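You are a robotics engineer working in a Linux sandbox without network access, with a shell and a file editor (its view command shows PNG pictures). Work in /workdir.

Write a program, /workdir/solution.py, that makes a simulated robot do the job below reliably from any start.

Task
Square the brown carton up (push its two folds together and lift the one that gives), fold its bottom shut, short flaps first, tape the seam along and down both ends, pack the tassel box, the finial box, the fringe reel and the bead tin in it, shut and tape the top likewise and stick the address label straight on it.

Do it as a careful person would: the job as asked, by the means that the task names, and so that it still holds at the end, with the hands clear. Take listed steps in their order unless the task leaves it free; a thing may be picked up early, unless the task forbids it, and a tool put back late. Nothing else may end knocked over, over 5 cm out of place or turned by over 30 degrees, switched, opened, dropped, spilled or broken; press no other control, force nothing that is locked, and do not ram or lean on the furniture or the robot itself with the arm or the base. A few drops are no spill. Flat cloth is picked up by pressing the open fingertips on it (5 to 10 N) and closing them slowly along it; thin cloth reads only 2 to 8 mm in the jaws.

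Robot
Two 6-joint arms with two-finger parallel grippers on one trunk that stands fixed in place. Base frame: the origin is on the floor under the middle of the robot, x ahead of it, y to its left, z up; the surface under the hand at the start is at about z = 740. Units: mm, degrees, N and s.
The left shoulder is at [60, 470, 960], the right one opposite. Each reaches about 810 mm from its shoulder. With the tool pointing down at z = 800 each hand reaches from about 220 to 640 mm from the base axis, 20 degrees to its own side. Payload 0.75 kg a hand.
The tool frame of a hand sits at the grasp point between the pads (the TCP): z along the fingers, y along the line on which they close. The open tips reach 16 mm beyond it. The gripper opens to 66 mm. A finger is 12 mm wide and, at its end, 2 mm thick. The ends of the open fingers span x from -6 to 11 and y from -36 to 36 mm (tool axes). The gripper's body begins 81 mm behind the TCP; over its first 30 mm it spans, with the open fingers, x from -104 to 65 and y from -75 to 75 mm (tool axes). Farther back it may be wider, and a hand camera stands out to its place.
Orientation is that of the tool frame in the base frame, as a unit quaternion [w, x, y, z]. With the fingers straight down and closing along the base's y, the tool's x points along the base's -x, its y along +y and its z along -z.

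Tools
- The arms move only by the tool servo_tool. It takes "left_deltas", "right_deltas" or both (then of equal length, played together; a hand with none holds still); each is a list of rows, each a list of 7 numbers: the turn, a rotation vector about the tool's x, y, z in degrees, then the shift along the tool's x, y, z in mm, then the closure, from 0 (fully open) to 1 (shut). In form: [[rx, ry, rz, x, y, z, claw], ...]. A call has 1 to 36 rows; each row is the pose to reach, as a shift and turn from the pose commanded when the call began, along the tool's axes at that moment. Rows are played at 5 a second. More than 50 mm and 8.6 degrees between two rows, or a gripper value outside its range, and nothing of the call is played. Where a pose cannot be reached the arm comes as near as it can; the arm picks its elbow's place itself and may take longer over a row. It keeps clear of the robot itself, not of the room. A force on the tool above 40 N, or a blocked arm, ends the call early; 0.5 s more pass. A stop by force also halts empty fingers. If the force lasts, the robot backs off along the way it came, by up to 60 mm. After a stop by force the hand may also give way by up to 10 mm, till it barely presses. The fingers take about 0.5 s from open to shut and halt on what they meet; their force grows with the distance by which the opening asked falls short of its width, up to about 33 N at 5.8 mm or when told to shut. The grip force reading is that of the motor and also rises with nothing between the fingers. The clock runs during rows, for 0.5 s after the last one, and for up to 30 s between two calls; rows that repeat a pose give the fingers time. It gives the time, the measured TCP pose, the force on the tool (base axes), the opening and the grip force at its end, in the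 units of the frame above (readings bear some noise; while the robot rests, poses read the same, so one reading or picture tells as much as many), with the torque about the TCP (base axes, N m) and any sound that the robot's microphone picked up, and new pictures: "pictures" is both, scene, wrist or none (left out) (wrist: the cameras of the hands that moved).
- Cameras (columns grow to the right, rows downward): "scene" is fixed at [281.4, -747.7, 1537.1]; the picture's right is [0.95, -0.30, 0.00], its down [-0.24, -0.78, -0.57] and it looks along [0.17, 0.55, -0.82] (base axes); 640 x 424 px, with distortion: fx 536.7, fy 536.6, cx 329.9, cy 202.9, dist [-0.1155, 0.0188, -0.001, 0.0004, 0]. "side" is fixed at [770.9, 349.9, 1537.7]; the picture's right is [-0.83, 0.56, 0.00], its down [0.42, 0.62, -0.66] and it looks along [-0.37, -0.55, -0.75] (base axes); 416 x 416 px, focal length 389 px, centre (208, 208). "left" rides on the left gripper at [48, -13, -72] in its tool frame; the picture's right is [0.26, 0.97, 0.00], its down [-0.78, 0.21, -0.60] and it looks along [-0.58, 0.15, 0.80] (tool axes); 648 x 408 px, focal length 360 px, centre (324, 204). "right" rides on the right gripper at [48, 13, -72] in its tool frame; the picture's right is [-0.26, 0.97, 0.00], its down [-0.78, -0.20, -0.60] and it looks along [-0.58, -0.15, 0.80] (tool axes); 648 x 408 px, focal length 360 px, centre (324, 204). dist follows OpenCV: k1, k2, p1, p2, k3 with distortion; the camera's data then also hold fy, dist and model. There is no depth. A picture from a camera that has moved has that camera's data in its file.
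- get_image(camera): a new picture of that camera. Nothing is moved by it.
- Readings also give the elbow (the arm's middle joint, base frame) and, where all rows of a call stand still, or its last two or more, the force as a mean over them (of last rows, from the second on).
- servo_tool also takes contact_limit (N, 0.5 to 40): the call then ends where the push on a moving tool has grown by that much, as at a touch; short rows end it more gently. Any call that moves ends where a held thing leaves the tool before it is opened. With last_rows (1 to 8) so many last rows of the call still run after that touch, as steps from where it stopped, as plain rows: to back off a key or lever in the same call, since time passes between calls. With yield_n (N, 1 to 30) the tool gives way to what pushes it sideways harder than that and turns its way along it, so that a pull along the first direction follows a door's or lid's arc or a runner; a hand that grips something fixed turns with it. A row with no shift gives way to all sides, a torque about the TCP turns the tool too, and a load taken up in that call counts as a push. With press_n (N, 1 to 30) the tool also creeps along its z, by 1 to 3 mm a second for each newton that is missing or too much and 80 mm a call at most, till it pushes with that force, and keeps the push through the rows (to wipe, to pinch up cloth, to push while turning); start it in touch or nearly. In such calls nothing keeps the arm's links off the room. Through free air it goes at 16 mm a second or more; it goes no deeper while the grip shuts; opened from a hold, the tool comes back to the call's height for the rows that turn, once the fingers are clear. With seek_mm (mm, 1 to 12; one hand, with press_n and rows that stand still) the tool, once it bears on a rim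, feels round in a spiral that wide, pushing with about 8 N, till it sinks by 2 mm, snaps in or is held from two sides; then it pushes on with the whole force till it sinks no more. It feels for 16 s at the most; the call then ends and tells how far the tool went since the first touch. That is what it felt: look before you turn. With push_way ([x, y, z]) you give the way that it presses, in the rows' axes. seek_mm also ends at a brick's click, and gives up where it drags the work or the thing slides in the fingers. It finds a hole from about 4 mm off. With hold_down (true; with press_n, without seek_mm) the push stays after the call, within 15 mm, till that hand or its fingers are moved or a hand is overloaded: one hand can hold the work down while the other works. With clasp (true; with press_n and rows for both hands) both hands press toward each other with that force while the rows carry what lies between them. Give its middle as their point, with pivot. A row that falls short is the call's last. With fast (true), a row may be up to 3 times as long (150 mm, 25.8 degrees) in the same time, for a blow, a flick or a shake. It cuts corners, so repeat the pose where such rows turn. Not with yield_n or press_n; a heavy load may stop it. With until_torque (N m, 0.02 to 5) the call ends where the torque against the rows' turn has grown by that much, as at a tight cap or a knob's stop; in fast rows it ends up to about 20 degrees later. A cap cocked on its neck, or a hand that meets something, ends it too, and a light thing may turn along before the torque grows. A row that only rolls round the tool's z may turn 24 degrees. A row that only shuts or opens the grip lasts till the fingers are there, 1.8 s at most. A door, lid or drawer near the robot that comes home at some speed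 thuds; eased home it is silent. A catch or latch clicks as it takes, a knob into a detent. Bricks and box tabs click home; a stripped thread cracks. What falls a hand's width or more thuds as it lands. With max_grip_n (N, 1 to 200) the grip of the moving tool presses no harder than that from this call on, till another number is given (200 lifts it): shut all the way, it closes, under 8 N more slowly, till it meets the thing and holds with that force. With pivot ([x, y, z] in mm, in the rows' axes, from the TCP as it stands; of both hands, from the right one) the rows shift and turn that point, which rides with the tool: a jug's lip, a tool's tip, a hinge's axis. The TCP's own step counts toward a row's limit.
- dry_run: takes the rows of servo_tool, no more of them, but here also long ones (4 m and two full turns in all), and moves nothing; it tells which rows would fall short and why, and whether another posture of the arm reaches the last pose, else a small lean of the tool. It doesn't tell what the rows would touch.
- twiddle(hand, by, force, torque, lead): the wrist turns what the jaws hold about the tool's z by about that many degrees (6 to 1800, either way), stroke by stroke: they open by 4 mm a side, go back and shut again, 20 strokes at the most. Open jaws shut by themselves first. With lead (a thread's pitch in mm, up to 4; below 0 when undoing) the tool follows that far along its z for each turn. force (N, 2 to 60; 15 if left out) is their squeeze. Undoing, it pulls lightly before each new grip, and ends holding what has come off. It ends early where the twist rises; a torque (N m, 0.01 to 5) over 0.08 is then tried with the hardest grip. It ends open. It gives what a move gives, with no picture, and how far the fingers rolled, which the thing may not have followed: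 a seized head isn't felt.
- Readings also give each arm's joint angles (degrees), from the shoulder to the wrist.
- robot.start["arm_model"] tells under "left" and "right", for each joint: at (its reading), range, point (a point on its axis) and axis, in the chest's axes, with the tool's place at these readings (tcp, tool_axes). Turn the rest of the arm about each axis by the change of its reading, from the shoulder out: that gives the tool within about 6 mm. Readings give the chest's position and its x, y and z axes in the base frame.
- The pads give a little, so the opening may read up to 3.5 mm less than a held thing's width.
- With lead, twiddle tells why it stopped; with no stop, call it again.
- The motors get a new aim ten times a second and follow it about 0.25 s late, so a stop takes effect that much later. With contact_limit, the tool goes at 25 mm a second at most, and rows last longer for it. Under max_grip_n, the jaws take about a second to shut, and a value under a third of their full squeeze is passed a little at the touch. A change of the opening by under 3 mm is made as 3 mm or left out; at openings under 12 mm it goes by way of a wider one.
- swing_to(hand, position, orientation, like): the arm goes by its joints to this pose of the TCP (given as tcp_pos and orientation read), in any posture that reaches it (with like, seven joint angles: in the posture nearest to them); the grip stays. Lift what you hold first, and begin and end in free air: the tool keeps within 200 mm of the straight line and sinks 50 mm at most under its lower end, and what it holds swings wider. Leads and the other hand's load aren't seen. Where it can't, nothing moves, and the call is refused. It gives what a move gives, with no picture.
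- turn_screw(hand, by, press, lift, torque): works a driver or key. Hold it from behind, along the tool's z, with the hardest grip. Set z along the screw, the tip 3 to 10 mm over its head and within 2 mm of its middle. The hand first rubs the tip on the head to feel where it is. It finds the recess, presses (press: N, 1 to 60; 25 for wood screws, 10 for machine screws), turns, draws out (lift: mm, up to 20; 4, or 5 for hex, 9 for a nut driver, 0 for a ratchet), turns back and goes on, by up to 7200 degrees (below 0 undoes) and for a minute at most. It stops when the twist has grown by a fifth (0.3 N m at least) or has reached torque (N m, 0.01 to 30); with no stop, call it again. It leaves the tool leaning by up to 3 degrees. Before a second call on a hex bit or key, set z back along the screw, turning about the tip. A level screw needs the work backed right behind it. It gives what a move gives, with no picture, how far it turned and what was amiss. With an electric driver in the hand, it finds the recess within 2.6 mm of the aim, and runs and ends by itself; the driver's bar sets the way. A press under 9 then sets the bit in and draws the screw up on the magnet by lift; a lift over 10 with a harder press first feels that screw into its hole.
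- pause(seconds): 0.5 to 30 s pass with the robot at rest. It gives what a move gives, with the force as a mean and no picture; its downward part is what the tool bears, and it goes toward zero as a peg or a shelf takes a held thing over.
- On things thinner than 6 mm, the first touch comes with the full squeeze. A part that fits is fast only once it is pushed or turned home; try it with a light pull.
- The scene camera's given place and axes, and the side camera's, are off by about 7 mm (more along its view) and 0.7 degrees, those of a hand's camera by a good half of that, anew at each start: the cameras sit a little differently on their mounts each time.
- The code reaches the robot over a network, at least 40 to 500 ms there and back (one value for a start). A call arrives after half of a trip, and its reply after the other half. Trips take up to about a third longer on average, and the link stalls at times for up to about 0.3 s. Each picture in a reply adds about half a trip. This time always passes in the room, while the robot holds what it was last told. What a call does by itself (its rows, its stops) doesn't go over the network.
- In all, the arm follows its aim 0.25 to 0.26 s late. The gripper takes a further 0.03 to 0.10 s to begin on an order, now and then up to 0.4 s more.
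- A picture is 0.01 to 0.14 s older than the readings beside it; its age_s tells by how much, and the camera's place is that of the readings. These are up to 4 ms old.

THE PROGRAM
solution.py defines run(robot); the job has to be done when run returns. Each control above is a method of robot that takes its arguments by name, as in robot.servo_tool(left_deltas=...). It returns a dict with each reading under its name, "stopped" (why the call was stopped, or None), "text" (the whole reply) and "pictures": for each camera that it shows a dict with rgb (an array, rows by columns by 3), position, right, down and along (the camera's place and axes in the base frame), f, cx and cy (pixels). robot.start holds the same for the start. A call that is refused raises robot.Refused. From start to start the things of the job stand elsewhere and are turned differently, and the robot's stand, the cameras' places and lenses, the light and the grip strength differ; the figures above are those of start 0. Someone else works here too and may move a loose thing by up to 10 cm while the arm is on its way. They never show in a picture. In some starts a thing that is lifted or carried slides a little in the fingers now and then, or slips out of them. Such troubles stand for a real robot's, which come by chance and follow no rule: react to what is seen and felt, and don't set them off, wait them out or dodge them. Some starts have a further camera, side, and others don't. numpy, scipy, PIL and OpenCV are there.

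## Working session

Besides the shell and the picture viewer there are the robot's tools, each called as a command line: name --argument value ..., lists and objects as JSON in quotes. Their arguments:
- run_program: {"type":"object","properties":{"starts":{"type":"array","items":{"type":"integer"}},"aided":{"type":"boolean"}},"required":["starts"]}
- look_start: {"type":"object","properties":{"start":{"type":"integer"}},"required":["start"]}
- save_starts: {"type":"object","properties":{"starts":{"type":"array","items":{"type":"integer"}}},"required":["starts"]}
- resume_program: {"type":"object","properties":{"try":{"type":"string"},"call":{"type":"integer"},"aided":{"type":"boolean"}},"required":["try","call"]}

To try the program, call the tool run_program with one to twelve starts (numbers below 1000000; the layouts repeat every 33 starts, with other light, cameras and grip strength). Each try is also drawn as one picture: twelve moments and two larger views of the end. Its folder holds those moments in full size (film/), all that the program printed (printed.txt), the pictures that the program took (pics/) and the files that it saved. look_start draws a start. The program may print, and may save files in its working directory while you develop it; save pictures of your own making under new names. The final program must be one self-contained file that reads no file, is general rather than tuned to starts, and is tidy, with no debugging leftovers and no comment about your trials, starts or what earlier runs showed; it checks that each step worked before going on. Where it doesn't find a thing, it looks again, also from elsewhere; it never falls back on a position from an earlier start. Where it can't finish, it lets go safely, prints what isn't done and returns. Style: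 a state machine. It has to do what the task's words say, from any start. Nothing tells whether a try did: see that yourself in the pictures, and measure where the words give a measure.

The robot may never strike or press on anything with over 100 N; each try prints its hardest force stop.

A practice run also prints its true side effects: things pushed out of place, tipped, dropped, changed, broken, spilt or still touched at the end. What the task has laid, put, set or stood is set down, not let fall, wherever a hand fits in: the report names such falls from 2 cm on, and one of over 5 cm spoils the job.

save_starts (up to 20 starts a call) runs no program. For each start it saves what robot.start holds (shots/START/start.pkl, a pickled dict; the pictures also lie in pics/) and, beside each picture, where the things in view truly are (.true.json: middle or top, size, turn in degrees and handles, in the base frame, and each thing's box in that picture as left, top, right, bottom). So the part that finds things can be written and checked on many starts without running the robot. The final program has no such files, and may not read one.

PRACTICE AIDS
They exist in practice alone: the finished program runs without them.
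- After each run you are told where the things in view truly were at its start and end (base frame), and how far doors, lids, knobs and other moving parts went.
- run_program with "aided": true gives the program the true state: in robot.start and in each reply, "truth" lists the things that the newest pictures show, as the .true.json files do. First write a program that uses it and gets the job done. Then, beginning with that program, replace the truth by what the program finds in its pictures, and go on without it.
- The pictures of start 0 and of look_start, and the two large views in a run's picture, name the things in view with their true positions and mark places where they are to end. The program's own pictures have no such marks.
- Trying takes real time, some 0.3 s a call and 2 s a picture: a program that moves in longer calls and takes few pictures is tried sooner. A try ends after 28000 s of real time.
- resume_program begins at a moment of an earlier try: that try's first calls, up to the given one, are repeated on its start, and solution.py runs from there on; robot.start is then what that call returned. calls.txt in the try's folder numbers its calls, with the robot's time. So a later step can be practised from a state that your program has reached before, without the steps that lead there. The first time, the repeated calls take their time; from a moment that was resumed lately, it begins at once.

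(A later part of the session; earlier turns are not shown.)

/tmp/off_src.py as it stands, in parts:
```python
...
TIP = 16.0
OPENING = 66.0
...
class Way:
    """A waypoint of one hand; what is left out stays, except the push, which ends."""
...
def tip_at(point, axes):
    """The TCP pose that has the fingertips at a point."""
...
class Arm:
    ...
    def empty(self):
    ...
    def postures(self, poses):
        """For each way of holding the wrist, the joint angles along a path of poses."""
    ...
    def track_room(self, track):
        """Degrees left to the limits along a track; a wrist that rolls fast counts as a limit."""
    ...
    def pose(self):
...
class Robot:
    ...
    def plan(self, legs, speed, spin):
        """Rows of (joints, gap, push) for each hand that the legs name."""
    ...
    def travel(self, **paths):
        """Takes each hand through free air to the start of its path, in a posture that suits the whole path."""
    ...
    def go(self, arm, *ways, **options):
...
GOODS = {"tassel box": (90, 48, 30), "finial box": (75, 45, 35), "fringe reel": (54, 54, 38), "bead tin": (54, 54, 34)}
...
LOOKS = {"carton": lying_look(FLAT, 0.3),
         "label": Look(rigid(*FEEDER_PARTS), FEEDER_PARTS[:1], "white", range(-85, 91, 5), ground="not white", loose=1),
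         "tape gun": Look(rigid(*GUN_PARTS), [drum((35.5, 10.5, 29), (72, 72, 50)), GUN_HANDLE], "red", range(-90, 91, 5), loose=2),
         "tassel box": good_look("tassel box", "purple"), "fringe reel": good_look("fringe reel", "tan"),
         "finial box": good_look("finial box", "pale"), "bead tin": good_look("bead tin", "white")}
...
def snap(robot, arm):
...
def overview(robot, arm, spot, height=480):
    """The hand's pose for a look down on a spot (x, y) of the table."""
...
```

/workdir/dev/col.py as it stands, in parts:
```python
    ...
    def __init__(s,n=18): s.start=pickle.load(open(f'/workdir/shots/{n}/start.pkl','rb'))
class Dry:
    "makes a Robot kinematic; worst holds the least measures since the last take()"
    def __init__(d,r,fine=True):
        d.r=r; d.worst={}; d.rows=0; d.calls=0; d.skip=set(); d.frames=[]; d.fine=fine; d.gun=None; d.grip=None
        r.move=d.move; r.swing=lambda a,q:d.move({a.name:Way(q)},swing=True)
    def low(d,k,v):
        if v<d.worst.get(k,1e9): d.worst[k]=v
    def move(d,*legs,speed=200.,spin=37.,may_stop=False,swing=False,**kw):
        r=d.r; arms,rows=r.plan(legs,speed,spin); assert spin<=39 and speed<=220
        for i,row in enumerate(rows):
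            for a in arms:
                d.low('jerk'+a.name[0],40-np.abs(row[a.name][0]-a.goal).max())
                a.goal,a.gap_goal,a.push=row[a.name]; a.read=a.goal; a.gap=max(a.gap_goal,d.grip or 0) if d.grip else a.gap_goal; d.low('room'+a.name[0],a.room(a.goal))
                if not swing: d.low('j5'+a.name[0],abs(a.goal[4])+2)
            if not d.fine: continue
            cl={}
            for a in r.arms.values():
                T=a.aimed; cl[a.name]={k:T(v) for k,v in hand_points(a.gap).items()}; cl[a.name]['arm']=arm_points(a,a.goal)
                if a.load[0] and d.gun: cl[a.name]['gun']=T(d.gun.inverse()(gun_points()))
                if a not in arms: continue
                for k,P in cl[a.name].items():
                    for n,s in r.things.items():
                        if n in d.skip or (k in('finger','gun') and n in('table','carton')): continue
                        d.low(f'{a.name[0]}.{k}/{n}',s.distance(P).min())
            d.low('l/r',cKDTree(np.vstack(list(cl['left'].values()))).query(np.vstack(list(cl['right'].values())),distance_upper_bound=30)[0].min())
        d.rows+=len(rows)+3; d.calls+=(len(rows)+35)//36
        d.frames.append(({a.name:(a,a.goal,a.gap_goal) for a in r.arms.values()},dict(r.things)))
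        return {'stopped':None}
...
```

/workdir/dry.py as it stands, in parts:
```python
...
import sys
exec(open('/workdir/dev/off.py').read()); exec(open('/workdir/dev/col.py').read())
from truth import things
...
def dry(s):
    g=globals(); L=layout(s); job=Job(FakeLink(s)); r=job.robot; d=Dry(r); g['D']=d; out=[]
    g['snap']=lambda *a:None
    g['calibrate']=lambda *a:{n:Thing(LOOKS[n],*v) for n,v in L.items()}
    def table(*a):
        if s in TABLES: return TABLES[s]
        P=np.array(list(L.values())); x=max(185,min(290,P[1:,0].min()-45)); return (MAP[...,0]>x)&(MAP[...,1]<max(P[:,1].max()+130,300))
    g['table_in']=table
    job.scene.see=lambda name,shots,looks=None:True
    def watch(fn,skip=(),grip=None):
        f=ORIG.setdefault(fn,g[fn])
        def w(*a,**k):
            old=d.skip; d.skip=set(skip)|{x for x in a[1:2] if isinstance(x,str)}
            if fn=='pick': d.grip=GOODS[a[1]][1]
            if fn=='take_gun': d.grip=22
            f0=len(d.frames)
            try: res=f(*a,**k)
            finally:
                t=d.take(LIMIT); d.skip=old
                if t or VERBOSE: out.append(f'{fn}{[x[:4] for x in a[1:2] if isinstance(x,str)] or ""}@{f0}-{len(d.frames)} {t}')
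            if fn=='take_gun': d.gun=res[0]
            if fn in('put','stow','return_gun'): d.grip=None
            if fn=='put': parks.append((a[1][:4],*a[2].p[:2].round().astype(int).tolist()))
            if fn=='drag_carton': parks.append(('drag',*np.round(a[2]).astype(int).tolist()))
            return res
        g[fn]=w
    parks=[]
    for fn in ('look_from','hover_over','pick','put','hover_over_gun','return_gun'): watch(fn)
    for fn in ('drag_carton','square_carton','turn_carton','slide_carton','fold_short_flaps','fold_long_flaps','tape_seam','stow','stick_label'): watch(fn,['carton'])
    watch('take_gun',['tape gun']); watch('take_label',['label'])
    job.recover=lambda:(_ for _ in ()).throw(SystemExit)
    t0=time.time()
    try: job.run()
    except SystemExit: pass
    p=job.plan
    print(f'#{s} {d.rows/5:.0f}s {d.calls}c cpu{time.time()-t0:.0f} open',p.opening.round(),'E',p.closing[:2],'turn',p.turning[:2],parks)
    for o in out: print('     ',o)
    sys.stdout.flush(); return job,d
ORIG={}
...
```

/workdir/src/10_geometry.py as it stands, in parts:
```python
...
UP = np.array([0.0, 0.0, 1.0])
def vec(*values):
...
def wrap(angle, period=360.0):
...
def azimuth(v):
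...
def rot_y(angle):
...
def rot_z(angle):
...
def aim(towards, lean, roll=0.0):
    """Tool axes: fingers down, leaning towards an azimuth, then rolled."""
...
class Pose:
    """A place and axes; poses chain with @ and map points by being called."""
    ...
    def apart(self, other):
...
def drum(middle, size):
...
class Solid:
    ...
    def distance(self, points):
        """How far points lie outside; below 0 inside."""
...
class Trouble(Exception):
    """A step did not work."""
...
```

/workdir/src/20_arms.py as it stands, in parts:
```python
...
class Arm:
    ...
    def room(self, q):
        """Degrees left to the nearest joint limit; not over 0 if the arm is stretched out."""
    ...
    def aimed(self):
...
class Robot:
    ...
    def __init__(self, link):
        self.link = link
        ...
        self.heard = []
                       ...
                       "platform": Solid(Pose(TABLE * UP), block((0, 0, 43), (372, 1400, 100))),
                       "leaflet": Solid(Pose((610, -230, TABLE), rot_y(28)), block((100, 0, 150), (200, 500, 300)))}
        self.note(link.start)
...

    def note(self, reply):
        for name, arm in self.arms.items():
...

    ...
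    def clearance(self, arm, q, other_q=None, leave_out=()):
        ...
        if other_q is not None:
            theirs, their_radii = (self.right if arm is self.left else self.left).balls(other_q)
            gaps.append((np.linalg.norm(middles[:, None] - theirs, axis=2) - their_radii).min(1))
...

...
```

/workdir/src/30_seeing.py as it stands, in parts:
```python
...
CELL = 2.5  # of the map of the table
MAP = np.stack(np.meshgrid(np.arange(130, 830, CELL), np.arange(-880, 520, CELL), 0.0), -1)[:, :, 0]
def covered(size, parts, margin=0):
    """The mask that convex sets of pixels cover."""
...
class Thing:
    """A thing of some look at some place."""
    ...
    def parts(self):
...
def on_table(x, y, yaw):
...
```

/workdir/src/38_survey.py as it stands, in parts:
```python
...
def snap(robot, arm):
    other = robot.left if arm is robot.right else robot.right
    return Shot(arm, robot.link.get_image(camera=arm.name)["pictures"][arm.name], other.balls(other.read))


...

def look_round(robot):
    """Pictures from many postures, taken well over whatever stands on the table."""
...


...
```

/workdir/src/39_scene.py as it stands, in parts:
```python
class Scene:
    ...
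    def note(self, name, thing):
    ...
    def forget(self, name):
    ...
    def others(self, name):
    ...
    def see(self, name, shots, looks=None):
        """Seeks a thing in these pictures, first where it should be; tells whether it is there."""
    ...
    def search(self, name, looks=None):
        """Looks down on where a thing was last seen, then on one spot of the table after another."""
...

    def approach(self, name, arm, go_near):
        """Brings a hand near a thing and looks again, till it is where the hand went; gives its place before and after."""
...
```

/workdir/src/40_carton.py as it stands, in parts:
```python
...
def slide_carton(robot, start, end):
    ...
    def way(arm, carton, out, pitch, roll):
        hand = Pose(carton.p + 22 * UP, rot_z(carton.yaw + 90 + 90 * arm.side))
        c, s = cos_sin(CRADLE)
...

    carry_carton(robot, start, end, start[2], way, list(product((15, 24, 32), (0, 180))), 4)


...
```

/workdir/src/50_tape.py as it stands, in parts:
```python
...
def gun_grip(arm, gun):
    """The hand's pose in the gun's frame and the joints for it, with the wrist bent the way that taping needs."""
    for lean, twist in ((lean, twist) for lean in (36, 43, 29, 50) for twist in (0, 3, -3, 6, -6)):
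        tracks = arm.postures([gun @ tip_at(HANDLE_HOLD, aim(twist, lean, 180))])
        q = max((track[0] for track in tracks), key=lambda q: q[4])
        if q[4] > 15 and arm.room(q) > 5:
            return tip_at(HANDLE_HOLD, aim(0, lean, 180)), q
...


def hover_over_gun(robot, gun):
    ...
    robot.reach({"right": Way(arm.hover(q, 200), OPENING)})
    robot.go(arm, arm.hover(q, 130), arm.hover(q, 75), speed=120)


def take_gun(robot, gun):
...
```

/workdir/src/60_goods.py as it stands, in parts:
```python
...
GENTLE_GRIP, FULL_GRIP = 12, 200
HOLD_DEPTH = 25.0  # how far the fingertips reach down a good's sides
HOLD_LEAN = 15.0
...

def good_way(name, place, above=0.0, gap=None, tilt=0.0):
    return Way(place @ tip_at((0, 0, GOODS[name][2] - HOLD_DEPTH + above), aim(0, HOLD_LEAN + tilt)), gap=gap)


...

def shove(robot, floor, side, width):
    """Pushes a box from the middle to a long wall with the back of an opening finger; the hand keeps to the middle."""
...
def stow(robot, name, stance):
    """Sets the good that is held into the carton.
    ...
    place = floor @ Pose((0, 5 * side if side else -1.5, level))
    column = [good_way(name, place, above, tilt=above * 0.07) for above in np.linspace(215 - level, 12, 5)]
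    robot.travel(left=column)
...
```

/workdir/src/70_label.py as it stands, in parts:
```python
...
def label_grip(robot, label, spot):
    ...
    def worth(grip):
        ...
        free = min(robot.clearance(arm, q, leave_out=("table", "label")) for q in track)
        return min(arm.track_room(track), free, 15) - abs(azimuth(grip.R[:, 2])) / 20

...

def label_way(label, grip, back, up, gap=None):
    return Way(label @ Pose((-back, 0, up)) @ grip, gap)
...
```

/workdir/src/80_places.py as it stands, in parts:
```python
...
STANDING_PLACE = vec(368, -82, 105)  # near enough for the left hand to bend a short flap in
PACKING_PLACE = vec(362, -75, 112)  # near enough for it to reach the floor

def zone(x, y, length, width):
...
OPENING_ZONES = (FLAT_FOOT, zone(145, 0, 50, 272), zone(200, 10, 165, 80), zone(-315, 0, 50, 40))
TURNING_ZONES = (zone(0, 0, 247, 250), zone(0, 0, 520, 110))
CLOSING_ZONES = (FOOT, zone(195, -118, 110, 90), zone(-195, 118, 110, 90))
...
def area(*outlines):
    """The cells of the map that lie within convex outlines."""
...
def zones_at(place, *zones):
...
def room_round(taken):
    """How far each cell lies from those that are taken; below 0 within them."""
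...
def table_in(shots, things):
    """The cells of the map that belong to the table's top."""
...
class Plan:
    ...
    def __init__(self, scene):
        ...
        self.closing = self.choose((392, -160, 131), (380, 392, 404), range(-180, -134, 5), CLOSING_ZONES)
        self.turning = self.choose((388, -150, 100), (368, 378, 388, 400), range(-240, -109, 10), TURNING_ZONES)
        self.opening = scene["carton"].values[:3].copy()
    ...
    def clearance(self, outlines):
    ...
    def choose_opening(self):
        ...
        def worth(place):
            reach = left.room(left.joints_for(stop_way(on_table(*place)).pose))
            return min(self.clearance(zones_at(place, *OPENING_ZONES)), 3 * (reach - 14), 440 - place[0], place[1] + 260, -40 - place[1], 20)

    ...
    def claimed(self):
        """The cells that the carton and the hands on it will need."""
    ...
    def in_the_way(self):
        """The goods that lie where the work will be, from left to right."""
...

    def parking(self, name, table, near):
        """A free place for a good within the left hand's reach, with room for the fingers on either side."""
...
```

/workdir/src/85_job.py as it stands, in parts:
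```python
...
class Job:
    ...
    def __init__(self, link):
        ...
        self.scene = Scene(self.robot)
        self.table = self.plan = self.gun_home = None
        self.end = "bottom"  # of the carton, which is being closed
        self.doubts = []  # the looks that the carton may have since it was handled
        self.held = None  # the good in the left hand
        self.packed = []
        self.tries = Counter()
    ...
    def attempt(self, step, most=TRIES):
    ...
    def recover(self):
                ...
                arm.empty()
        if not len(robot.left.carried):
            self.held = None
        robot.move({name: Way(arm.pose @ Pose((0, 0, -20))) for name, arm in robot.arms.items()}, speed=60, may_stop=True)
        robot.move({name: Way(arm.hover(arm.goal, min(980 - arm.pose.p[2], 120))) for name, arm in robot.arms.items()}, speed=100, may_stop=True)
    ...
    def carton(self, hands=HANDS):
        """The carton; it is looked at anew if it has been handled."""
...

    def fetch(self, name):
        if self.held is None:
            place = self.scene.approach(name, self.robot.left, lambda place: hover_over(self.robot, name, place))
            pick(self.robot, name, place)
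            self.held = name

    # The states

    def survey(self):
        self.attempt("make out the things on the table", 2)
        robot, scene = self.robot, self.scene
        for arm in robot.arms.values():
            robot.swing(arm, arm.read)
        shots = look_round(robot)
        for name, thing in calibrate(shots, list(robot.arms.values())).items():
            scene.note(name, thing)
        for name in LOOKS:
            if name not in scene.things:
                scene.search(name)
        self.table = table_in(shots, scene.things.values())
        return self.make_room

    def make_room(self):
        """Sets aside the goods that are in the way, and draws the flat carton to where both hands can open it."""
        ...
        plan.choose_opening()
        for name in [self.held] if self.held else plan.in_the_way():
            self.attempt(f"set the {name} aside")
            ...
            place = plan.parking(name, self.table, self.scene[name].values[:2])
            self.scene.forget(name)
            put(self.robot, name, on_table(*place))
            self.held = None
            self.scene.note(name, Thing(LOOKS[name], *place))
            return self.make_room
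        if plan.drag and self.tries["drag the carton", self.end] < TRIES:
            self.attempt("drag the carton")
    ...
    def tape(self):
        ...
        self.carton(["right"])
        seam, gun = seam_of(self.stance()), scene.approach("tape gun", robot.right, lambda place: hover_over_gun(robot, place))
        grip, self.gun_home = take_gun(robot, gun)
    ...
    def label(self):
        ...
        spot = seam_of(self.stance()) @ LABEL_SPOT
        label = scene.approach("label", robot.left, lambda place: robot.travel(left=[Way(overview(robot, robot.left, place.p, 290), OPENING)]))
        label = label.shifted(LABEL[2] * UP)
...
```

```bash
cd /workdir && python3 - <<'E'
s=open('/workdir/src/60_goods.py').read()
a=s.index('def good_way'); b=s.index('def shove')
s=s[:a]+'''def good_way(name, place, above=0.0, gap=None, lean=HOLD_LEAN):
    return Way(place @ tip_at((0, 0, GOODS[name][2] - HOLD_DEPTH + above), aim(0, lean)), gap=gap)


class Hold:
    """A good in one hand's fingers, which lean along it."""

    def __init__(self, robot, name, arm, lean):
        self.robot, self.name, self.arm, self.lean = robot, name, arm, lean

    def way(self, place, above=0.0, gap=None):
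        return good_way(self.name, place, above, gap, self.lean)

    def turns(self, place):
        """The good's place, turned in each way in which the hand can take it."""
        length, width, _ = GOODS[self.name]
        return [place @ Pose((0, 0, 0), rot_z(angle)) for angle in range(0, 360, 180 if length > width else 15)]

    def ease(self, place):
        """Over 0 if the joints have room and the hand is clear of the neighbours."""
        arm = self.arm
        track = max(arm.postures([self.way(place, above).pose for above in (0, 65)]), key=lambda track: track[0][4])
        free = self.robot.clearance(arm, track[0], leave_out=(self.name, "table"))
        return min(arm.track_room(track) - 5, np.abs(track[:, 4]).min() - 5, free + 3, 15)

    def best_turn(self, place):
        outward = azimuth(place.p - self.arm.shoulder)
        return max(self.turns(place), key=lambda turned: self.ease(turned) - abs(wrap(turned.yaw - outward)) / 30)

    def hover(self, place):
        place = self.best_turn(place)
        self.robot.travel(**{self.arm.name: [self.way(place, 65, OPENING), self.way(place)]})

    def pick(self, place):
        """Takes the good from under the hand and lifts it a little."""
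        robot, arm = self.robot, self.arm
        length, width, height = GOODS[self.name]
        place = min(self.turns(place), key=lambda turned: self.way(turned).pose.apart(arm.aimed)[1])
        robot.go(arm, self.way(place, 40), self.way(place), speed=70)
        robot.move({arm.name: Way(gap=0)}, {"rows": 5}, max_grip_n=GENTLE_GRIP)
        if abs(arm.gap - width) > 6:
            raise Trouble(f"the {self.name} is not between the fingers")
        arm.carried = np.array([(x, 0, TIP - HOLD_DEPTH + height / 2, width * 0.6) for x in (-length / 4, length / 4)])
        robot.go(arm, self.way(place, 60), speed=100)

    def put(self, place):
        robot, arm, place = self.robot, self.arm, self.best_turn(place)
        robot.travel(**{arm.name: [self.way(place, 55), self.way(place)]})
        robot.move({arm.name: self.way(place, 10), "speed": 100}, {arm.name: self.way(place, -2), "speed": 30})
        let_go(robot, arm, OPENING)
        robot.go(arm, self.way(place, 65), speed=100)

    @property
    def fit_to_stow(self):
        return self.arm is self.robot.left and self.lean == HOLD_LEAN


def hold_for(robot, name, place):
    """The hold that a good is stowed in, or else one that reaches it."""
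    holds = [Hold(robot, name, arm, lean) for arm in (robot.left, robot.right) for lean in (HOLD_LEAN, 25, 35)]
    return max(holds, key=lambda hold: min(hold.ease(hold.best_turn(place)), 0))


def let_go(robot, arm, gap):
    arm.empty()
    arm.gap_goal = arm.gap
    robot.move({arm.name: Way(gap=gap)}, {"rows": 3}, max_grip_n=FULL_GRIP)


'''+s[b:]
s=s.replace("good_way(name, place, above, tilt=above * 0.07)","good_way(name, place, above, lean=HOLD_LEAN + above * 0.07)")
open('/workdir/src/60_goods.py','w').write(s)

s=open('/workdir/src/39_scene.py').read()
a=s.index('    def approach')
s=s[:a]+'''    def approach(self, name, go_near):
        """Gives a thing's place once a last look shows it where `go_near`, which gives the hand it used, has gone."""
        for _ in range(5):
            before = self[name].place
            if not self.see(name, [snap(self.robot, go_near(before))]):
                self.search(name)
            elif before.apart(self[name].place)[0] < 10 and abs(wrap(before.yaw - self[name].place.yaw, 180)) < 10:
                return self[name].place
        raise Trouble(f"the {name} does not keep still")
'''
open('/workdir/src/39_scene.py','w').write(s)

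s=open('/workdir/src/50_tape.py').read()
s=s.replace('''    robot.go(arm, arm.hover(q, 130), arm.hover(q, 75), speed=120)
''','''    robot.go(arm, arm.hover(q, 130), arm.hover(q, 75), speed=120)
    return arm
''')
open('/workdir/src/50_tape.py','w').write(s)
s=open('/workdir/src/70_label.py').read()
s=s.replace('''def label_way(''','''def hover_over_label(robot, place):
    robot.travel(left=[Way(overview(robot, robot.left, place.p, 300), OPENING)])
    return robot.left


def label_way(''')
open('/workdir/src/70_label.py','w').write(s)

s=open('/workdir/src/85_job.py').read()
a=s.index('    def fetch'); b=s.index('    # The states')
s=s[:a]+'''    def fetch(self, name):
        def hover(place):
            self.hold = hold_for(self.robot, name, place)
            self.hold.hover(place)
            return self.hold.arm

        if not self.holding():
            place = self.scene.approach(name, hover)
            self.hold.pick(place)

    def holding(self):
        return self.hold is not None and len(self.hold.arm.carried) > 0

    def set_aside(self):
        """Puts the good that is held where the work leaves it alone; the right hand only hands it on."""
        hold = self.hold
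        place = self.plan.parking(hold.name, self.table, hold.arm)
        self.scene.note(hold.name, Thing(LOOKS[hold.name], *place))
        solid = self.robot.things.pop(hold.name)
        hold.put(on_table(*place))
        self.robot.things[hold.name] = solid

'''+s[b:]
s=s.replace("        self.held = None  # the good in the left hand\n","").replace("self.gun_home = None","self.gun_home = self.hold = None")
s=s.replace('''        if not len(robot.left.carried):
            self.held = None
''','')
a=s.index('        for name in [self.held]'); b=s.index('        if plan.drag')
s=s[:a]+'''        for name in [self.hold.name] if self.holding() else plan.in_the_way():
            self.attempt(f"set the {name} aside")
            self.fetch(name)
            self.set_aside()
            return self.make_room
'''+s[b:]
s=s.replace('''                self.scene.forget(name)
                self.doubts = [self.carton().look]
                stow(self.robot, name, stance)
                self.held = None
''','''                if not self.hold.fit_to_stow:
                    self.set_aside()
                    return self.pack
                self.scene.forget(name)
                self.doubts = [self.carton().look]
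                stow(self.robot, name, stance)
''')
s=s.replace('scene.approach("tape gun", robot.right, lambda','scene.approach("tape gun", lambda')
s=s.replace('scene.approach("label", robot.left, lambda place: robot.travel(left=[Way(overview(robot, robot.left, place.p, 290), OPENING)]))','scene.approach("label", lambda place: hover_over_label(robot, place))')
open('/workdir/src/85_job.py','w').write(s)

s=open('/workdir/src/80_places.py').read()
s=s.replace("TURNING_ZONES = (zone(0, 0, 247, 250), zone(0, 0, 520, 110))","STOP_CAMERA_ZONE = zone(195, -55, 50, 100)\nTURNING_ZONES = (zone(0, 0, 247, 250), zone(0, 0, 550, 130))")
s=s.replace("self.clearance(zones_at(place, *OPENING_ZONES))","self.clearance(zones_at(place, *OPENING_ZONES, STOP_CAMERA_ZONE))")
a=s.index('    def parking')
s=s[:a]+'''    def parking(self, name, table, arm):
        """A free place for a good within the left hand's easy reach, with room for the fingers on either side."""
        robot, (length, width, _) = self.scene.robot, GOODS[name]
        things = area(*(part for thing in self.scene.others(name) for part in thing.parts()))
        rooms = [room_round(things) - 12, room_round(~table) - 5, self.room - 25]
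        if arm is robot.left:
            rooms.append(room_round(self.claimed()) + 5)
        near, far, off = (np.linalg.norm(MAP[..., :2] - point[:2], axis=2)
                          for point in (robot.left.shoulder, arm.shoulder, self.scene[name].values))
        options = []
        for yaw in range(-90, 90, 15):
            foot = covered((49, 49), [on_table(0, 0, yaw)(zone(0, 0, *size))[:, :2] / CELL + 24
                                      for size in ((0.9 * length, width), (20, width + 25))])
            worth = np.min([cv2.erode(np.float32(np.min(rooms, axis=0)), np.uint8(foot)), near - 230, 570 - near, 590 - far], axis=0)
            _, most, _, (column, row) = cv2.minMaxLoc(np.minimum(worth, 15) - off / 60)
            askew = abs(wrap(yaw - azimuth(MAP[row, column] - arm.shoulder), 180))
            options.append((most - askew / 20, vec(*MAP[row, column, :2], yaw)))
        return max(options, key=lambda option: option[0])[1]
'''
open('/workdir/src/80_places.py','w').write(s)

s=open('/workdir/dry.py').read()
s=s.replace("f=ORIG.setdefault(fn,g[fn])","meth=fn in('hover','pick','put'); f=ORIG.setdefault(fn,getattr(Hold,fn) if meth else g[fn])")
s=s.replace("old=d.skip; d.skip=set(skip)|{x for x in a[1:2] if isinstance(x,str)}","old=d.skip; nm=a[0].name if meth else a[1] if fn=='stow' else ''; d.skip=set(skip)|{nm}")
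s=s.replace("GOODS[a[1]][1]","GOODS[nm][1]").replace('''{[x[:4] for x in a[1:2] if isinstance(x,str)] or ""}''',' {nm[:4]}')
s=s.replace("parks.append((a[1][:4],*a[2].p[:2].round().astype(int).tolist()))","parks.append((nm[:4],a[0].arm.name[0],int(a[0].lean),*a[1].p[:2].round().astype(int).tolist()))")
s=s.replace("        g[fn]=w\n","        setattr(Hold,fn,w) if meth else g.__setitem__(fn,w)\n").replace("'hover_over','pick'","'hover','pick'")
s=s.replace("print(f'#{s}","print(f'#{s} {\"\" if d.rows>2500 else \"INCOMPLETE\"}")
s=s.replace("('finger','gun') and","('finger','gun') and")
open('/workdir/dry.py','w').write(s)
s=open('/workdir/dev/col.py').read()
s=s.replace("d.low(f'{a.name[0]}.{k}/{n}',s.distance(P).min())","d.low(f'{a.name[0]}.{k}/{n}',s.distance(P).min()+3*(n=='table'))")
open('/workdir/dev/col.py','w').write(s)
E
(python3 dry.py 0 1 2 3 4 5 6 7 8 9 10 11 > /tmp/d1.txt 2>&1 &  python3 dry.py 12 13 14 15 16 17 18 19 20 21 22 > /tmp/d2.txt 2>&1; wait); cat /tmp/d1.txt /tmp/d2.txt | cut -c1-260
```

```text
#0  656s 233c cpu19 open [ 370. -210.   90.] E [ 392. -160.] turn [ 378. -170.] [('bead', 'l', 15, 410, 182), ('fini', 'l', 15, 502, 165), ('tass', 'l', 15, 550, 240), ('frin', 'l', 15, 330, 212), ('drag', [370, -210], [370, -210])]
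      hover tass@25-26 l/r:1
      pick tass@26-29 l/r:2
      put tass@29-33 l/r:3
      hover frin@33-34 l/r:3
      pick frin@34-37 l/r:2
      put frin@37-41 l/r:3
      slide_carton @112-116 l.cam/label:6
tape: no free way for the right hand
#1 INCOMPLETE 273s 94c cpu9 open [ 400. -120.   90.] E [ 392. -160.] turn [ 388. -150.] [('fini', 'l', 15, 452, 315), ('frin', 'l', 15, 552, 340), ('tass', 'l', 15, 482, 400), ('drag', [400, -115], [400, -120])]
      pick frin@18-21 l.finger/label:-1 l.cam/label:4
      hover tass@25-26 l/r:3
      pick tass@26-29 l/r:4
      put tass@29-33 l/r:3
      take_gun @75-78 r.d405/table:-8
#2  652s 229c cpu19 open [ 370. -200.   90.] E [ 392. -160.] turn [ 388. -150.] [('bead', 'l', 15, 340, 165), ('fini', 'l', 15, 425, 200), ('tass', 'l', 15, 520, 230), ('drag', [370, -200], [370, -200])]
      hover fini@17-18 l/r:2
      pick fini@18-21 l/r:2
      put fini@21-25 l/r:3
      hover tass@25-26 l/r:2
      pick tass@26-29 l/r:3
      put tass@29-33 l/r:1
      square_carton @37-44 l.d405/label:2
      turn_carton @105-107 l.d405/bead tin:-0 l.cam/bead tin:5
      slide_carton @108-112 l.cam/label:-16 l.finger/label:-0 l.cam/bead tin:1 l.cam/finial box:2 l.rail/label:3 l.motor/label:3
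#3  645s 226c cpu20 open [ 386. -198.  106.] E [ 392. -160.] turn [ 388. -150.] [('tass', 'l', 15, 378, 185), ('frin', 'l', 15, 290, 238), ('bead', 'l', 15, 465, 230), ('fini', 'l', 15, 555, 242)]
      hover fini@33-34 l/r:2
      pick fini@34-37 l/r:4
      put fini@37-41 l/r:2
      slide_carton @109-113 l.cam/label:-5 l.finger/label:2 l.cam/tassel box:2 l.rail/label:3 l.motor/label:3
#4  650s 233c cpu19 open [ 370. -230.  101.] E [ 392. -160.] turn [ 368. -210.] [('fini', 'l', 15, 290, 140), ('bead', 'l', 15, 380, 170), ('tass', 'r', 15, 295, -32), ('tass', 'l', 15, 320, 242), ('drag', [370, -230], [370, -230])]
      hover fini@9-10 l/r:3
      pick fini@10-13 l/r:6
      hover tass@33-34 l/r:0
      pick tass@34-37 l/r:1
      put tass@37-41 l/r:1
      turn_carton @109-111 l.d405/finial box:1
      slide_carton @112-116 l.cam/label:0
#5  644s 221c cpu20 open [ 400. -160.   90.] E [ 392. -160.] turn [ 388. -150.] [('fini', 'l', 15, 372, 178), ('frin', 'l', 15, 448, 232), ('tass', 'l', 15, 360, 282), ('drag', [400, -160], [400, -160])]
      hover tass@25-26 l/r:2
      pick tass@26-29 l/r:3
      put tass@29-33 l/r:1
#6  610s 210c cpu19 open [ 409. -126.  107.] E [ 392. -160.] turn [ 388. -150.] [('tass', 'l', 15, 465, 240), ('frin', 'l', 15, 560, 282)]
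      take_gun @63-66 r.d405/table:-8
      return_gun @80-85 r.d405/table:-8
      take_gun @170-173 r.d405/table:-8
      return_gun @187-192 r.d405/table:-8
      take_label @194-199 rooml:-3 l.d405/carton:5
      stick_label @199-205 rooml:-4
#7  638s 221c cpu20 open [ 380. -150.   82.] E [ 392. -160.] turn [ 388. -150.] [('frin', 'l', 15, 295, 150), ('tass', 'l', 15, 528, 288), ('drag', [461, -150], [380, -150])]
      turn_carton @97-101 l.rail/fringe reel:5 rooml:7 l.cam/fringe reel:7
      slide_carton @104-108 l.cam/label:3
      return_gun @195-200 l/r:6
      take_label @202-207 rooml:-3
      stick_label @207-213 rooml:-4
#8  640s 221c cpu19 open [ 400. -160.   90.] E [ 392. -160.] turn [ 388. -150.] [('fini', 'l', 15, 350, 175), ('tass', 'l', 15, 558, 225), ('frin', 'l', 15, 388, 268), ('drag', [400, -160], [400, -160])]
#9  649s 233c cpu19 open [ 420. -160.   99.] E [ 392. -160.] turn [ 388. -150.] [('fini', 'l', 15, 400, 188), ('frin', 'l', 15, 485, 138), ('bead', 'l', 25, 550, 210), ('tass', 'l', 15, 462, 250), ('drag', [420, -160], [420, -160])]
      pick bead@26-29 rooml:7
      hover tass@33-34 l/r:2
      pick tass@34-37 l/r:1
      put tass@37-41 l/r:3
      drag_carton @41-44 r.d405/leaflet:-3
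      take_label @210-217 rooml:5 l.cam/carton:8
#10  645s 221c cpu19 open [ 400. -160.   90.] E [ 392. -160.] turn [ 388. -150.] [('fini', 'l', 15, 502, 195), ('tass', 'l', 15, 542, 275), ('frin', 'l', 15, 345, 248), ('drag', [400, -160], [400, -160])]
      hover tass@17-18 l/r:2
      pick tass@18-21 l/r:3
      put tass@21-25 l/r:1
      pick frin@26-29 rooml:7
make_room: no free way for the left hand
#11 INCOMPLETE 64s 29c cpu3 open [ 370. -190.   86.] E [ 392. -160.] turn [ 388. -150.] [('bead', 'l', 15, 485, 138), ('tass', 'l', 15, 462, 230)]
      hover tass@17-18 l/r:2
      pick tass@18-21 l/r:2
      put tass@21-25 l/r:5
#12  625s 217c cpu18 open [ 370. -210.   90.] E [ 392. -160.] turn [ 378. -170.] [('fini', 'l', 15, 342, 242), ('tass', 'l', 15, 505, 170), ('drag', [370, -210], [370, -210])]
      hover tass@17-18 l/r:2
      pick tass@18-21 l/r:2
      put tass@21-25 l/r:2
      turn_carton @93-95 l.d405/fringe reel:0
      slide_carton @96-100 l.cam/label:6
make_room: no free way for the left hand
#13 INCOMPLETE 62s 29c cpu3 open [ 380. -180.   91.] E [ 392. -160.] turn [ 388. -150.] [('bead', 'l', 15, 478, 148), ('fini', 'l', 15, 492, 235)]
      hover fini@17-18 l/r:2
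      pick fini@18-21 l/r:3
#14  649s 233c cpu20 open [ 370. -200.   99.] E [ 392. -160.] turn [ 378. -160.] [('bead', 'l', 15, 380, 170), ('fini', 'l', 15, 312, 225), ('tass', 'l', 15, 480, 182), ('frin', 'l', 15, 565, 240), ('drag', [370, -200], [370, -200])]
      hover tass@25-26 l/r:2
      pick tass@26-29 l/r:2
      put tass@29-33 l/r:2
      hover frin@33-34 l.finger/label:3
      put frin@37-41 l/r:3
      slide_carton @112-116 l.cam/label:6
#15  644s 225c cpu19 open [ 370. -190.   90.] E [ 392. -160.] turn [ 388. -150.] [('fini', 'l', 15, 358, 175), ('tass', 'l', 15, 545, 202), ('frin', 'l', 15, 488, 130), ('drag', [370, -190], [370, -190])]
      hover tass@17-18 l/r:4
      pick tass@18-21 l/r:2
      put tass@21-25 l/r:1
      put frin@29-33 l.finger/bead tin:6
#16  637s 221c cpu20 open [ 380. -170.  104.] E [ 392. -160.] turn [ 388. -150.] [('fini', 'l', 15, 330, 170), ('frin', 'l', 15, 505, 228), ('tass', 'l', 15, 338, 285), ('drag', [380, -170], [380, -170])]
      hover tass@25-26 l/r:2
      pick tass@26-29 l/r:1
      put tass@29-33 l/r:2
      turn_carton @101-103 l.d405/finial box:-1 l.cam/finial box:3
      slide_carton @104-108 l.cam/label:6
      take_label @202-207 rooml:-3
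      stick_label @207-213 rooml:-4
#17  624s 213c cpu20 open [ 400. -120.   92.] E [ 392. -160.] turn [ 388. -150.] [('frin', 'l', 15, 375, 208), ('tass', 'l', 15, 422, 288), ('drag', [400, -120], [400, -120])]
      turn_carton @93-95 r.motor/tape gun:7
      look_from @95-96 r.motor/tape gun:7
#18  636s 220c cpu19 open [ 380. -150.   90.] E [ 392. -160.] turn [ 388. -150.] [('tass', 'l', 15, 298, 172), ('frin', 'l', 15, 530, 270), ('drag', [380, -150], [380, -150])]
      turn_carton @37-41 l.cam/label:6
      turn_carton @97-101 r.d405/tape gun:1 l.d405/tassel box:6 rooml:7
      slide_carton @104-108 l.cam/label:1
#19  624s 217c cpu19 open [ 400. -140.  110.] E [ 392. -160.] turn [ 388. -150.] [('tass', 'l', 15, 395, 285), ('frin', 'l', 15, 368, 170), ('drag', [400, -140], [400, -140])]
      turn_carton @37-41 l.d405/platform:2
      return_gun @84-89 r.gun/leaflet:-26
      take_gun @174-177 r.gun/leaflet:-26
      return_gun @191-196 r.gun/leaflet:-26
#20  628s 220c cpu19 open [ 370. -110.   86.] E [ 380. -135.] turn [ 388. -120.] [('tass', 'l', 15, 292, 200), ('frin', 'l', 15, 400, 222), ('drag', [370, -110], [370, -110])]
      square_carton @29-36 r.finger/tape gun:1 l.d405/label:3
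      turn_carton @97-101 r.d405/tape gun:-19 r.motor/tape gun:6 r.cam/tape gun:7 rooml:7
      look_from @101-104 r.cam/tape gun:4
      slide_carton @104-108 l.cam/label:-2 l.cam/fringe reel:-1 l.rail/label:3 l.motor/label:3 l.finger/label:5 l.cam/tassel box:6
tape: no free way for the right hand
#21 INCOMPLETE 243s 82c cpu8 open [420. -80.  95.] E [ 392. -160.] turn [ 388. -150.] [('tass', 'l', 15, 478, 310), ('frin', 'l', 15, 580, 358), ('drag', [420, -80], [420, -80])]
make_room: no free way for the left hand
#22 INCOMPLETE 50s 21c cpu3 open [ 370. -180.   90.] E [ 392. -160.] turn [ 388. -150.] [('frin', 'l', 15, 438, 188)]
```

```bash
cd /workdir && python3 - <<'E'
from truth import things
for s in range(23):
    for n,t in things(s).items():
        if 'leaf' in n or 'instr' in n or ('card' in n): print(s,t)
s=open('/workdir/src/50_tape.py').read()
s=s.replace('''    for lean, twist in ((lean, twist) for lean in (36, 43, 29, 50) for twist in (0, 3, -3, 6, -6)):''','''    for lean, twist in product((36, 32, 40, 28), sorted(range(-12, 13, 2), key=abs)):''')
s=s.replace("if q[4] > 15 and arm.room(q) > 5:","if q[4] > 15 and arm.room(q) > 2:")
open('/workdir/src/50_tape.py','w').write(s)
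s=open('/workdir/src/60_goods.py').read()
s=s.replace("free + 3, 15)","free, 15)")
open('/workdir/src/60_goods.py','w').write(s)
s=open('/workdir/src/40_carton.py').read()
s=s.replace("list(product((15, 24, 32), (0, 180)))","list(product((15, 24, 32, 38), (0, 180)))").replace("carton.p + 22 * UP","carton.p + 28 * UP")
open('/workdir/src/40_carton.py','w').write(s)
s=open('/workdir/src/80_places.py').read()
s=s.replace("zone(0, 0, 550, 130)","zone(0, 0, 600, 110)").replace("range(-240, -109, 10), TURNING","range(-240, -89, 10), TURNING").replace("vec(362, -75, 112)","vec(360, -72, 122)")
open('/workdir/src/80_places.py','w').write(s)
s=open('/workdir/src/85_job.py').read()
s=s.replace('''        self.table = table_in(shots, scene.things.values())
''','''        self.table = table_in(shots, scene.things.values())
        stand_by(robot, robot.right)
''')
s=s.replace('''            self.hold.hover(place)
''','''            stand_by(self.robot, self.robot.other(self.hold.arm))
            self.hold.hover(place)
''').replace("        stand_by(robot, robot.right)\n","")
open('/workdir/src/85_job.py','w').write(s)
s=open('/workdir/src/38_survey.py').read()
s=s.replace('''    other = robot.left if arm is robot.right else robot.right
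''','''    other = robot.other(arm)
''')
s=s.replace('''def look_round(''','''def stand_by(robot, arm):
    """Takes a hand out of the other one's way, unless it is high up on its own side."""
    _, y, z = arm.aimed.p
    if -arm.side * y < 280 or z < 950:
        robot.travel(**{arm.name: [Way(tip_at((340, -380 * arm.side, 1000), aim(20 * arm.side, 15)), OPENING)]})


def look_round(''')
open('/workdir/src/38_survey.py','w').write(s)
s=open('/workdir/src/20_arms.py').read()
s=s.replace('''    def note(self, reply):''','''    def other(self, arm):
        return self.right if arm is self.left else self.left

    def note(self, reply):''').replace("(self.right if arm is self.left else self.left).balls","self.other(arm).balls")
s=s.replace("rot_y(28))","rot_y(38))")
open('/workdir/src/20_arms.py','w').write(s)
s=open('/workdir/dev/col.py').read()
s=s.replace("class Dry:",'''from scipy.spatial import ConvexHull
class Hulls:
    def __init__(s,parts): s.eq=[ConvexHull(p).equations for p in parts]
    def distance(s,P): return np.min([(P@e[:,:3].T+e[:,3]).max(1) for e in s.eq],axis=0)
class Dry:''').replace("                        d.low(f'{a.name[0]}.{k}/{n}',s.distance(P).min()+3*(n=='table'))","""                        x=s.distance(P).min()
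                        if x<8 and n in ('tape gun','fringe reel','bead tin') and hasattr(d,'scene'): x=max(x,Hulls(d.scene[n].parts() if n!='bead tin' else [d.scene[n].place(drum((0,0,17),(54,54,34)))]).distance(P).min())
                        d.low(f'{a.name[0]}.{k}/{n}',x+3*(n=='table'))""")
open('/workdir/dev/col.py','w').write(s)
s=open('/workdir/dry.py').read()
s=s.replace("g['D']=d;","g['D']=d; d.scene=job.scene;")
open('/workdir/dry.py','w').write(s)
E
cat > dryall.sh <<'E'
#!/bin/bash
cd /workdir; (python3 dry.py 0 1 2 3 4 5 6 7 8 9 10 11 > /tmp/d1.txt 2>&1 &  python3 dry.py 12 13 14 15 16 17 18 19 20 21 22 > /tmp/d2.txt 2>&1; wait); cat /tmp/d1.txt /tmp/d2.txt | sed "s/[(),']//g; s/ l 15//g; s/  */ /g" | cut -c1-200
E
chmod +x dryall.sh; ./dryall.sh
```

```text
6 {'name': 'leaflet', 'centre': [752.0, -176.0, 873.0], 'size': [420.0, 193.0, 265.0], 'yaw': -96.0, 'tilt': 0, 'foot_top_z': [740.0, 1005.0], 'box': [87, 118, 178, 231]}
#0 629s 222c cpu19 open [ 370. -210. 90.] E [ 392. -160.] turn [ 378. -170.] [fini 510 165 tass 340 228 frin 565 240 drag [370 -210] [370 -210]]
 slide_carton @105-107 l.cam/label:6
tape: no free way for the right hand
#1 INCOMPLETE 268s 95c cpu9 open [ 400. -120. 90.] E [ 392. -160.] turn [ 388. -150.] [fini 452 315 frin l 25 552 340 tass 482 400 drag [400 -115] [400 -120]]
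#2 639s 226c cpu19 open [ 370. -200. 90.] E [ 392. -160.] turn [ 388. -150.] [bead 338 190 fini 438 212 tass 478 292 drag [370 -200] [370 -200]]
 square_carton @38-45 l.d405/label:2
 turn_carton @106-108 l.d405/bead tin:3
 slide_carton @109-111 l.cam/label:2
#3 630s 222c cpu19 open [ 386. -198. 106.] E [ 392. -160.] turn [ 388. -150.] [tass 395 198 frin 290 232 bead 490 235 fini 572 248]
 slide_carton @109-111 l.cam/label:2
#4 643s 232c cpu20 open [ 370. -230. 101.] E [ 392. -160.] turn [ 368. -210.] [fini 288 148 bead 425 190 tass r 15 295 -32 tass 335 235 drag [370 -230] [370 -230]]
 slide_carton @115-117 l.cam/label:2
#5 632s 218c cpu20 open [ 400. -160. 90.] E [ 392. -160.] turn [ 388. -150.] [fini 395 198 frin 470 140 tass 450 270 drag [400 -160] [400 -160]]
#6 601s 215c cpu19 open [ 409. -126. 107.] E [ 392. -160.] turn [ 388. -150.] [fini 370 202 tass 460 240 frin 558 282]
 take_label @199-204 rooml:-3 l.d405/carton:5
 stick_label @204-210 rooml:-4
#7 626s 215c cpu20 open [ 380. -150. 82.] E [ 392. -160.] turn [ 388. -150.] [frin 522 275 tass 588 340 drag [461 -150] [380 -150]]
 slide_carton @101-103 l.cam/label:6
 return_gun @188-193 l/r:6
 take_label @195-200 rooml:-3
 stick_label @200-206 rooml:-4
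#8 625s 218c cpu21 open [ 400. -160. 90.] E [ 392. -160.] turn [ 388. -150.] [fini 350 200 tass 558 225 frin 470 135 drag [400 -160] [400 -160]]
#9 635s 230c cpu20 open [ 420. -160. 99.] E [ 392. -160.] turn [ 388. -150.] [fini 435 168 frin 338 198 bead l 25 535 185 tass 468 252 drag [420 -160] [420 -160]]
 pick bead@27-30 rooml:7
 take_label @207-214 rooml:5 l.cam/carton:8
#10 629s 218c cpu19 open [ 400. -160. 90.] E [ 392. -160.] turn [ 388. -150.] [fini 502 195 tass 542 275 frin 468 112 drag [400 -160] [400 -160]]
 pick frin@27-30 rooml:7
#11 627s 222c cpu18 open [ 370. -190. 86.] E [ 392. -160.] turn [ 388. -150.] [bead 462 130 tass 465 220 frin l 25 570 252 drag [370 -190] [370 -190]]
 hover_over_gun @70-72 r.d405/platform:-13
 take_gun @72-75 r.d405/platform:-37
 return_gun @89-94 r.d405/platform:-37
 hover_over_gun @173-175 r.d405/platform:-13
 take_gun @175-178 r.d405/platform:-37
 return_gun @192-197 r.d405/platform:-37
 take_label @199-206 l.d405/carton:-2
#12 612s 214c cpu18 open [ 370. -210. 90.] E [ 392. -160.] turn [ 378. -170.] [fini 342 242 tass 505 170 drag [370 -210] [370 -210]]
 turn_carton @94-96 l.d405/fringe reel:2
 slide_carton @97-99 l.cam/label:6
#13 622s 222c cpu19 open [ 380. -180. 91.] E [ 392. -160.] turn [ 388. -150.] [bead 465 128 fini 498 212 frin 578 272 drag [380 -180] [380 -180]]
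 take_label @199-206 l.d405/carton:-0
#14 635s 230c cpu19 open [ 370. -200. 99.] E [ 392. -160.] turn [ 378. -160.] [bead 450 150 fini 312 185 tass 392 232 frin 535 185 drag [370 -200] [370 -200]]
 turn_carton @110-112 l.d405/finial box:7
#15 631s 222c cpu19 open [ 370. -190. 90.] E [ 392. -160.] turn [ 388. -150.] [fini 342 198 tass 545 202 frin 480 122 drag [370 -190] [370 -190]]
#16 628s 218c cpu20 open [ 380. -170. 104.] E [ 392. -160.] turn [ 388. -150.] [fini 330 198 frin 505 228 tass 345 300 drag [380 -170] [380 -170]]
 take_label @199-204 rooml:-3
 stick_label @204-210 rooml:-4
#17 598s 202c cpu19 open [ 400. -120. 92.] E [ 392. -160.] turn [ 388. -130.] [tass 412 282 drag [400 -120] [400 -120]]
 turn_carton @86-88 r.d405/tape gun:7
 hover frin@116-117 l.cam/carton:5 l.rail/carton:7
 pick frin@117-120 l.cam/carton:5 l.rail/carton:6
#18 619s 214c cpu19 open [ 380. -150. 90.] E [ 392. -160.] turn [ 388. -150.] [tass 410 318 frin 292 175 drag [380 -150] [380 -150]]
 turn_carton @38-42 l.cam/label:6
 turn_carton @98-100 l.d405/fringe reel:2 r.d405/tape gun:8
 slide_carton @101-103 l.cam/label:3
#19 601s 210c cpu19 open [ 414. -144. 110.] E [ 392. -160.] turn [ 388. -150.] [tass 395 285 frin 365 195]
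 return_gun @81-86 r.gun/leaflet:-26
 take_gun @167-170 r.gun/leaflet:-26
 return_gun @184-189 r.gun/leaflet:-26
#20 617s 217c cpu19 open [ 370. -110. 86.] E [ 380. -135.] turn [ 368. -100.] [tass 270 245 frin 408 235 drag [370 -110] [370 -110]]
 put tass@14-18 l.cam/platform:-3 l.rail/platform:-2
 square_carton @30-37 l.d405/label:3
 turn_carton @98-100 r.d405/tape gun:-1
 slide_carton @101-105 l.cam/label:3
 pick tass@109-112 l.cam/platform:-3 l.rail/platform:0
tape: no free way for the right hand
#21 INCOMPLETE 239s 83c cpu8 open [420. -80. 95.] E [ 392. -160.] turn [ 388. -130.] [tass 478 310 frin 580 358 drag [420 -80] [420 -80]]
label: the left arm cannot reach [395. -51. 935.]
#22 597s 209c cpu18 open [ 370. -180. 90.] E [ 392. -160.] turn [ 388. -150.] [tass 338 202 bead 508 200 fini 422 242 drag [370 -180] [370 -180]]
 slide_carton @105-107 l.cam/label:2
 take_label @199-203 l.cam/carton:-2
```

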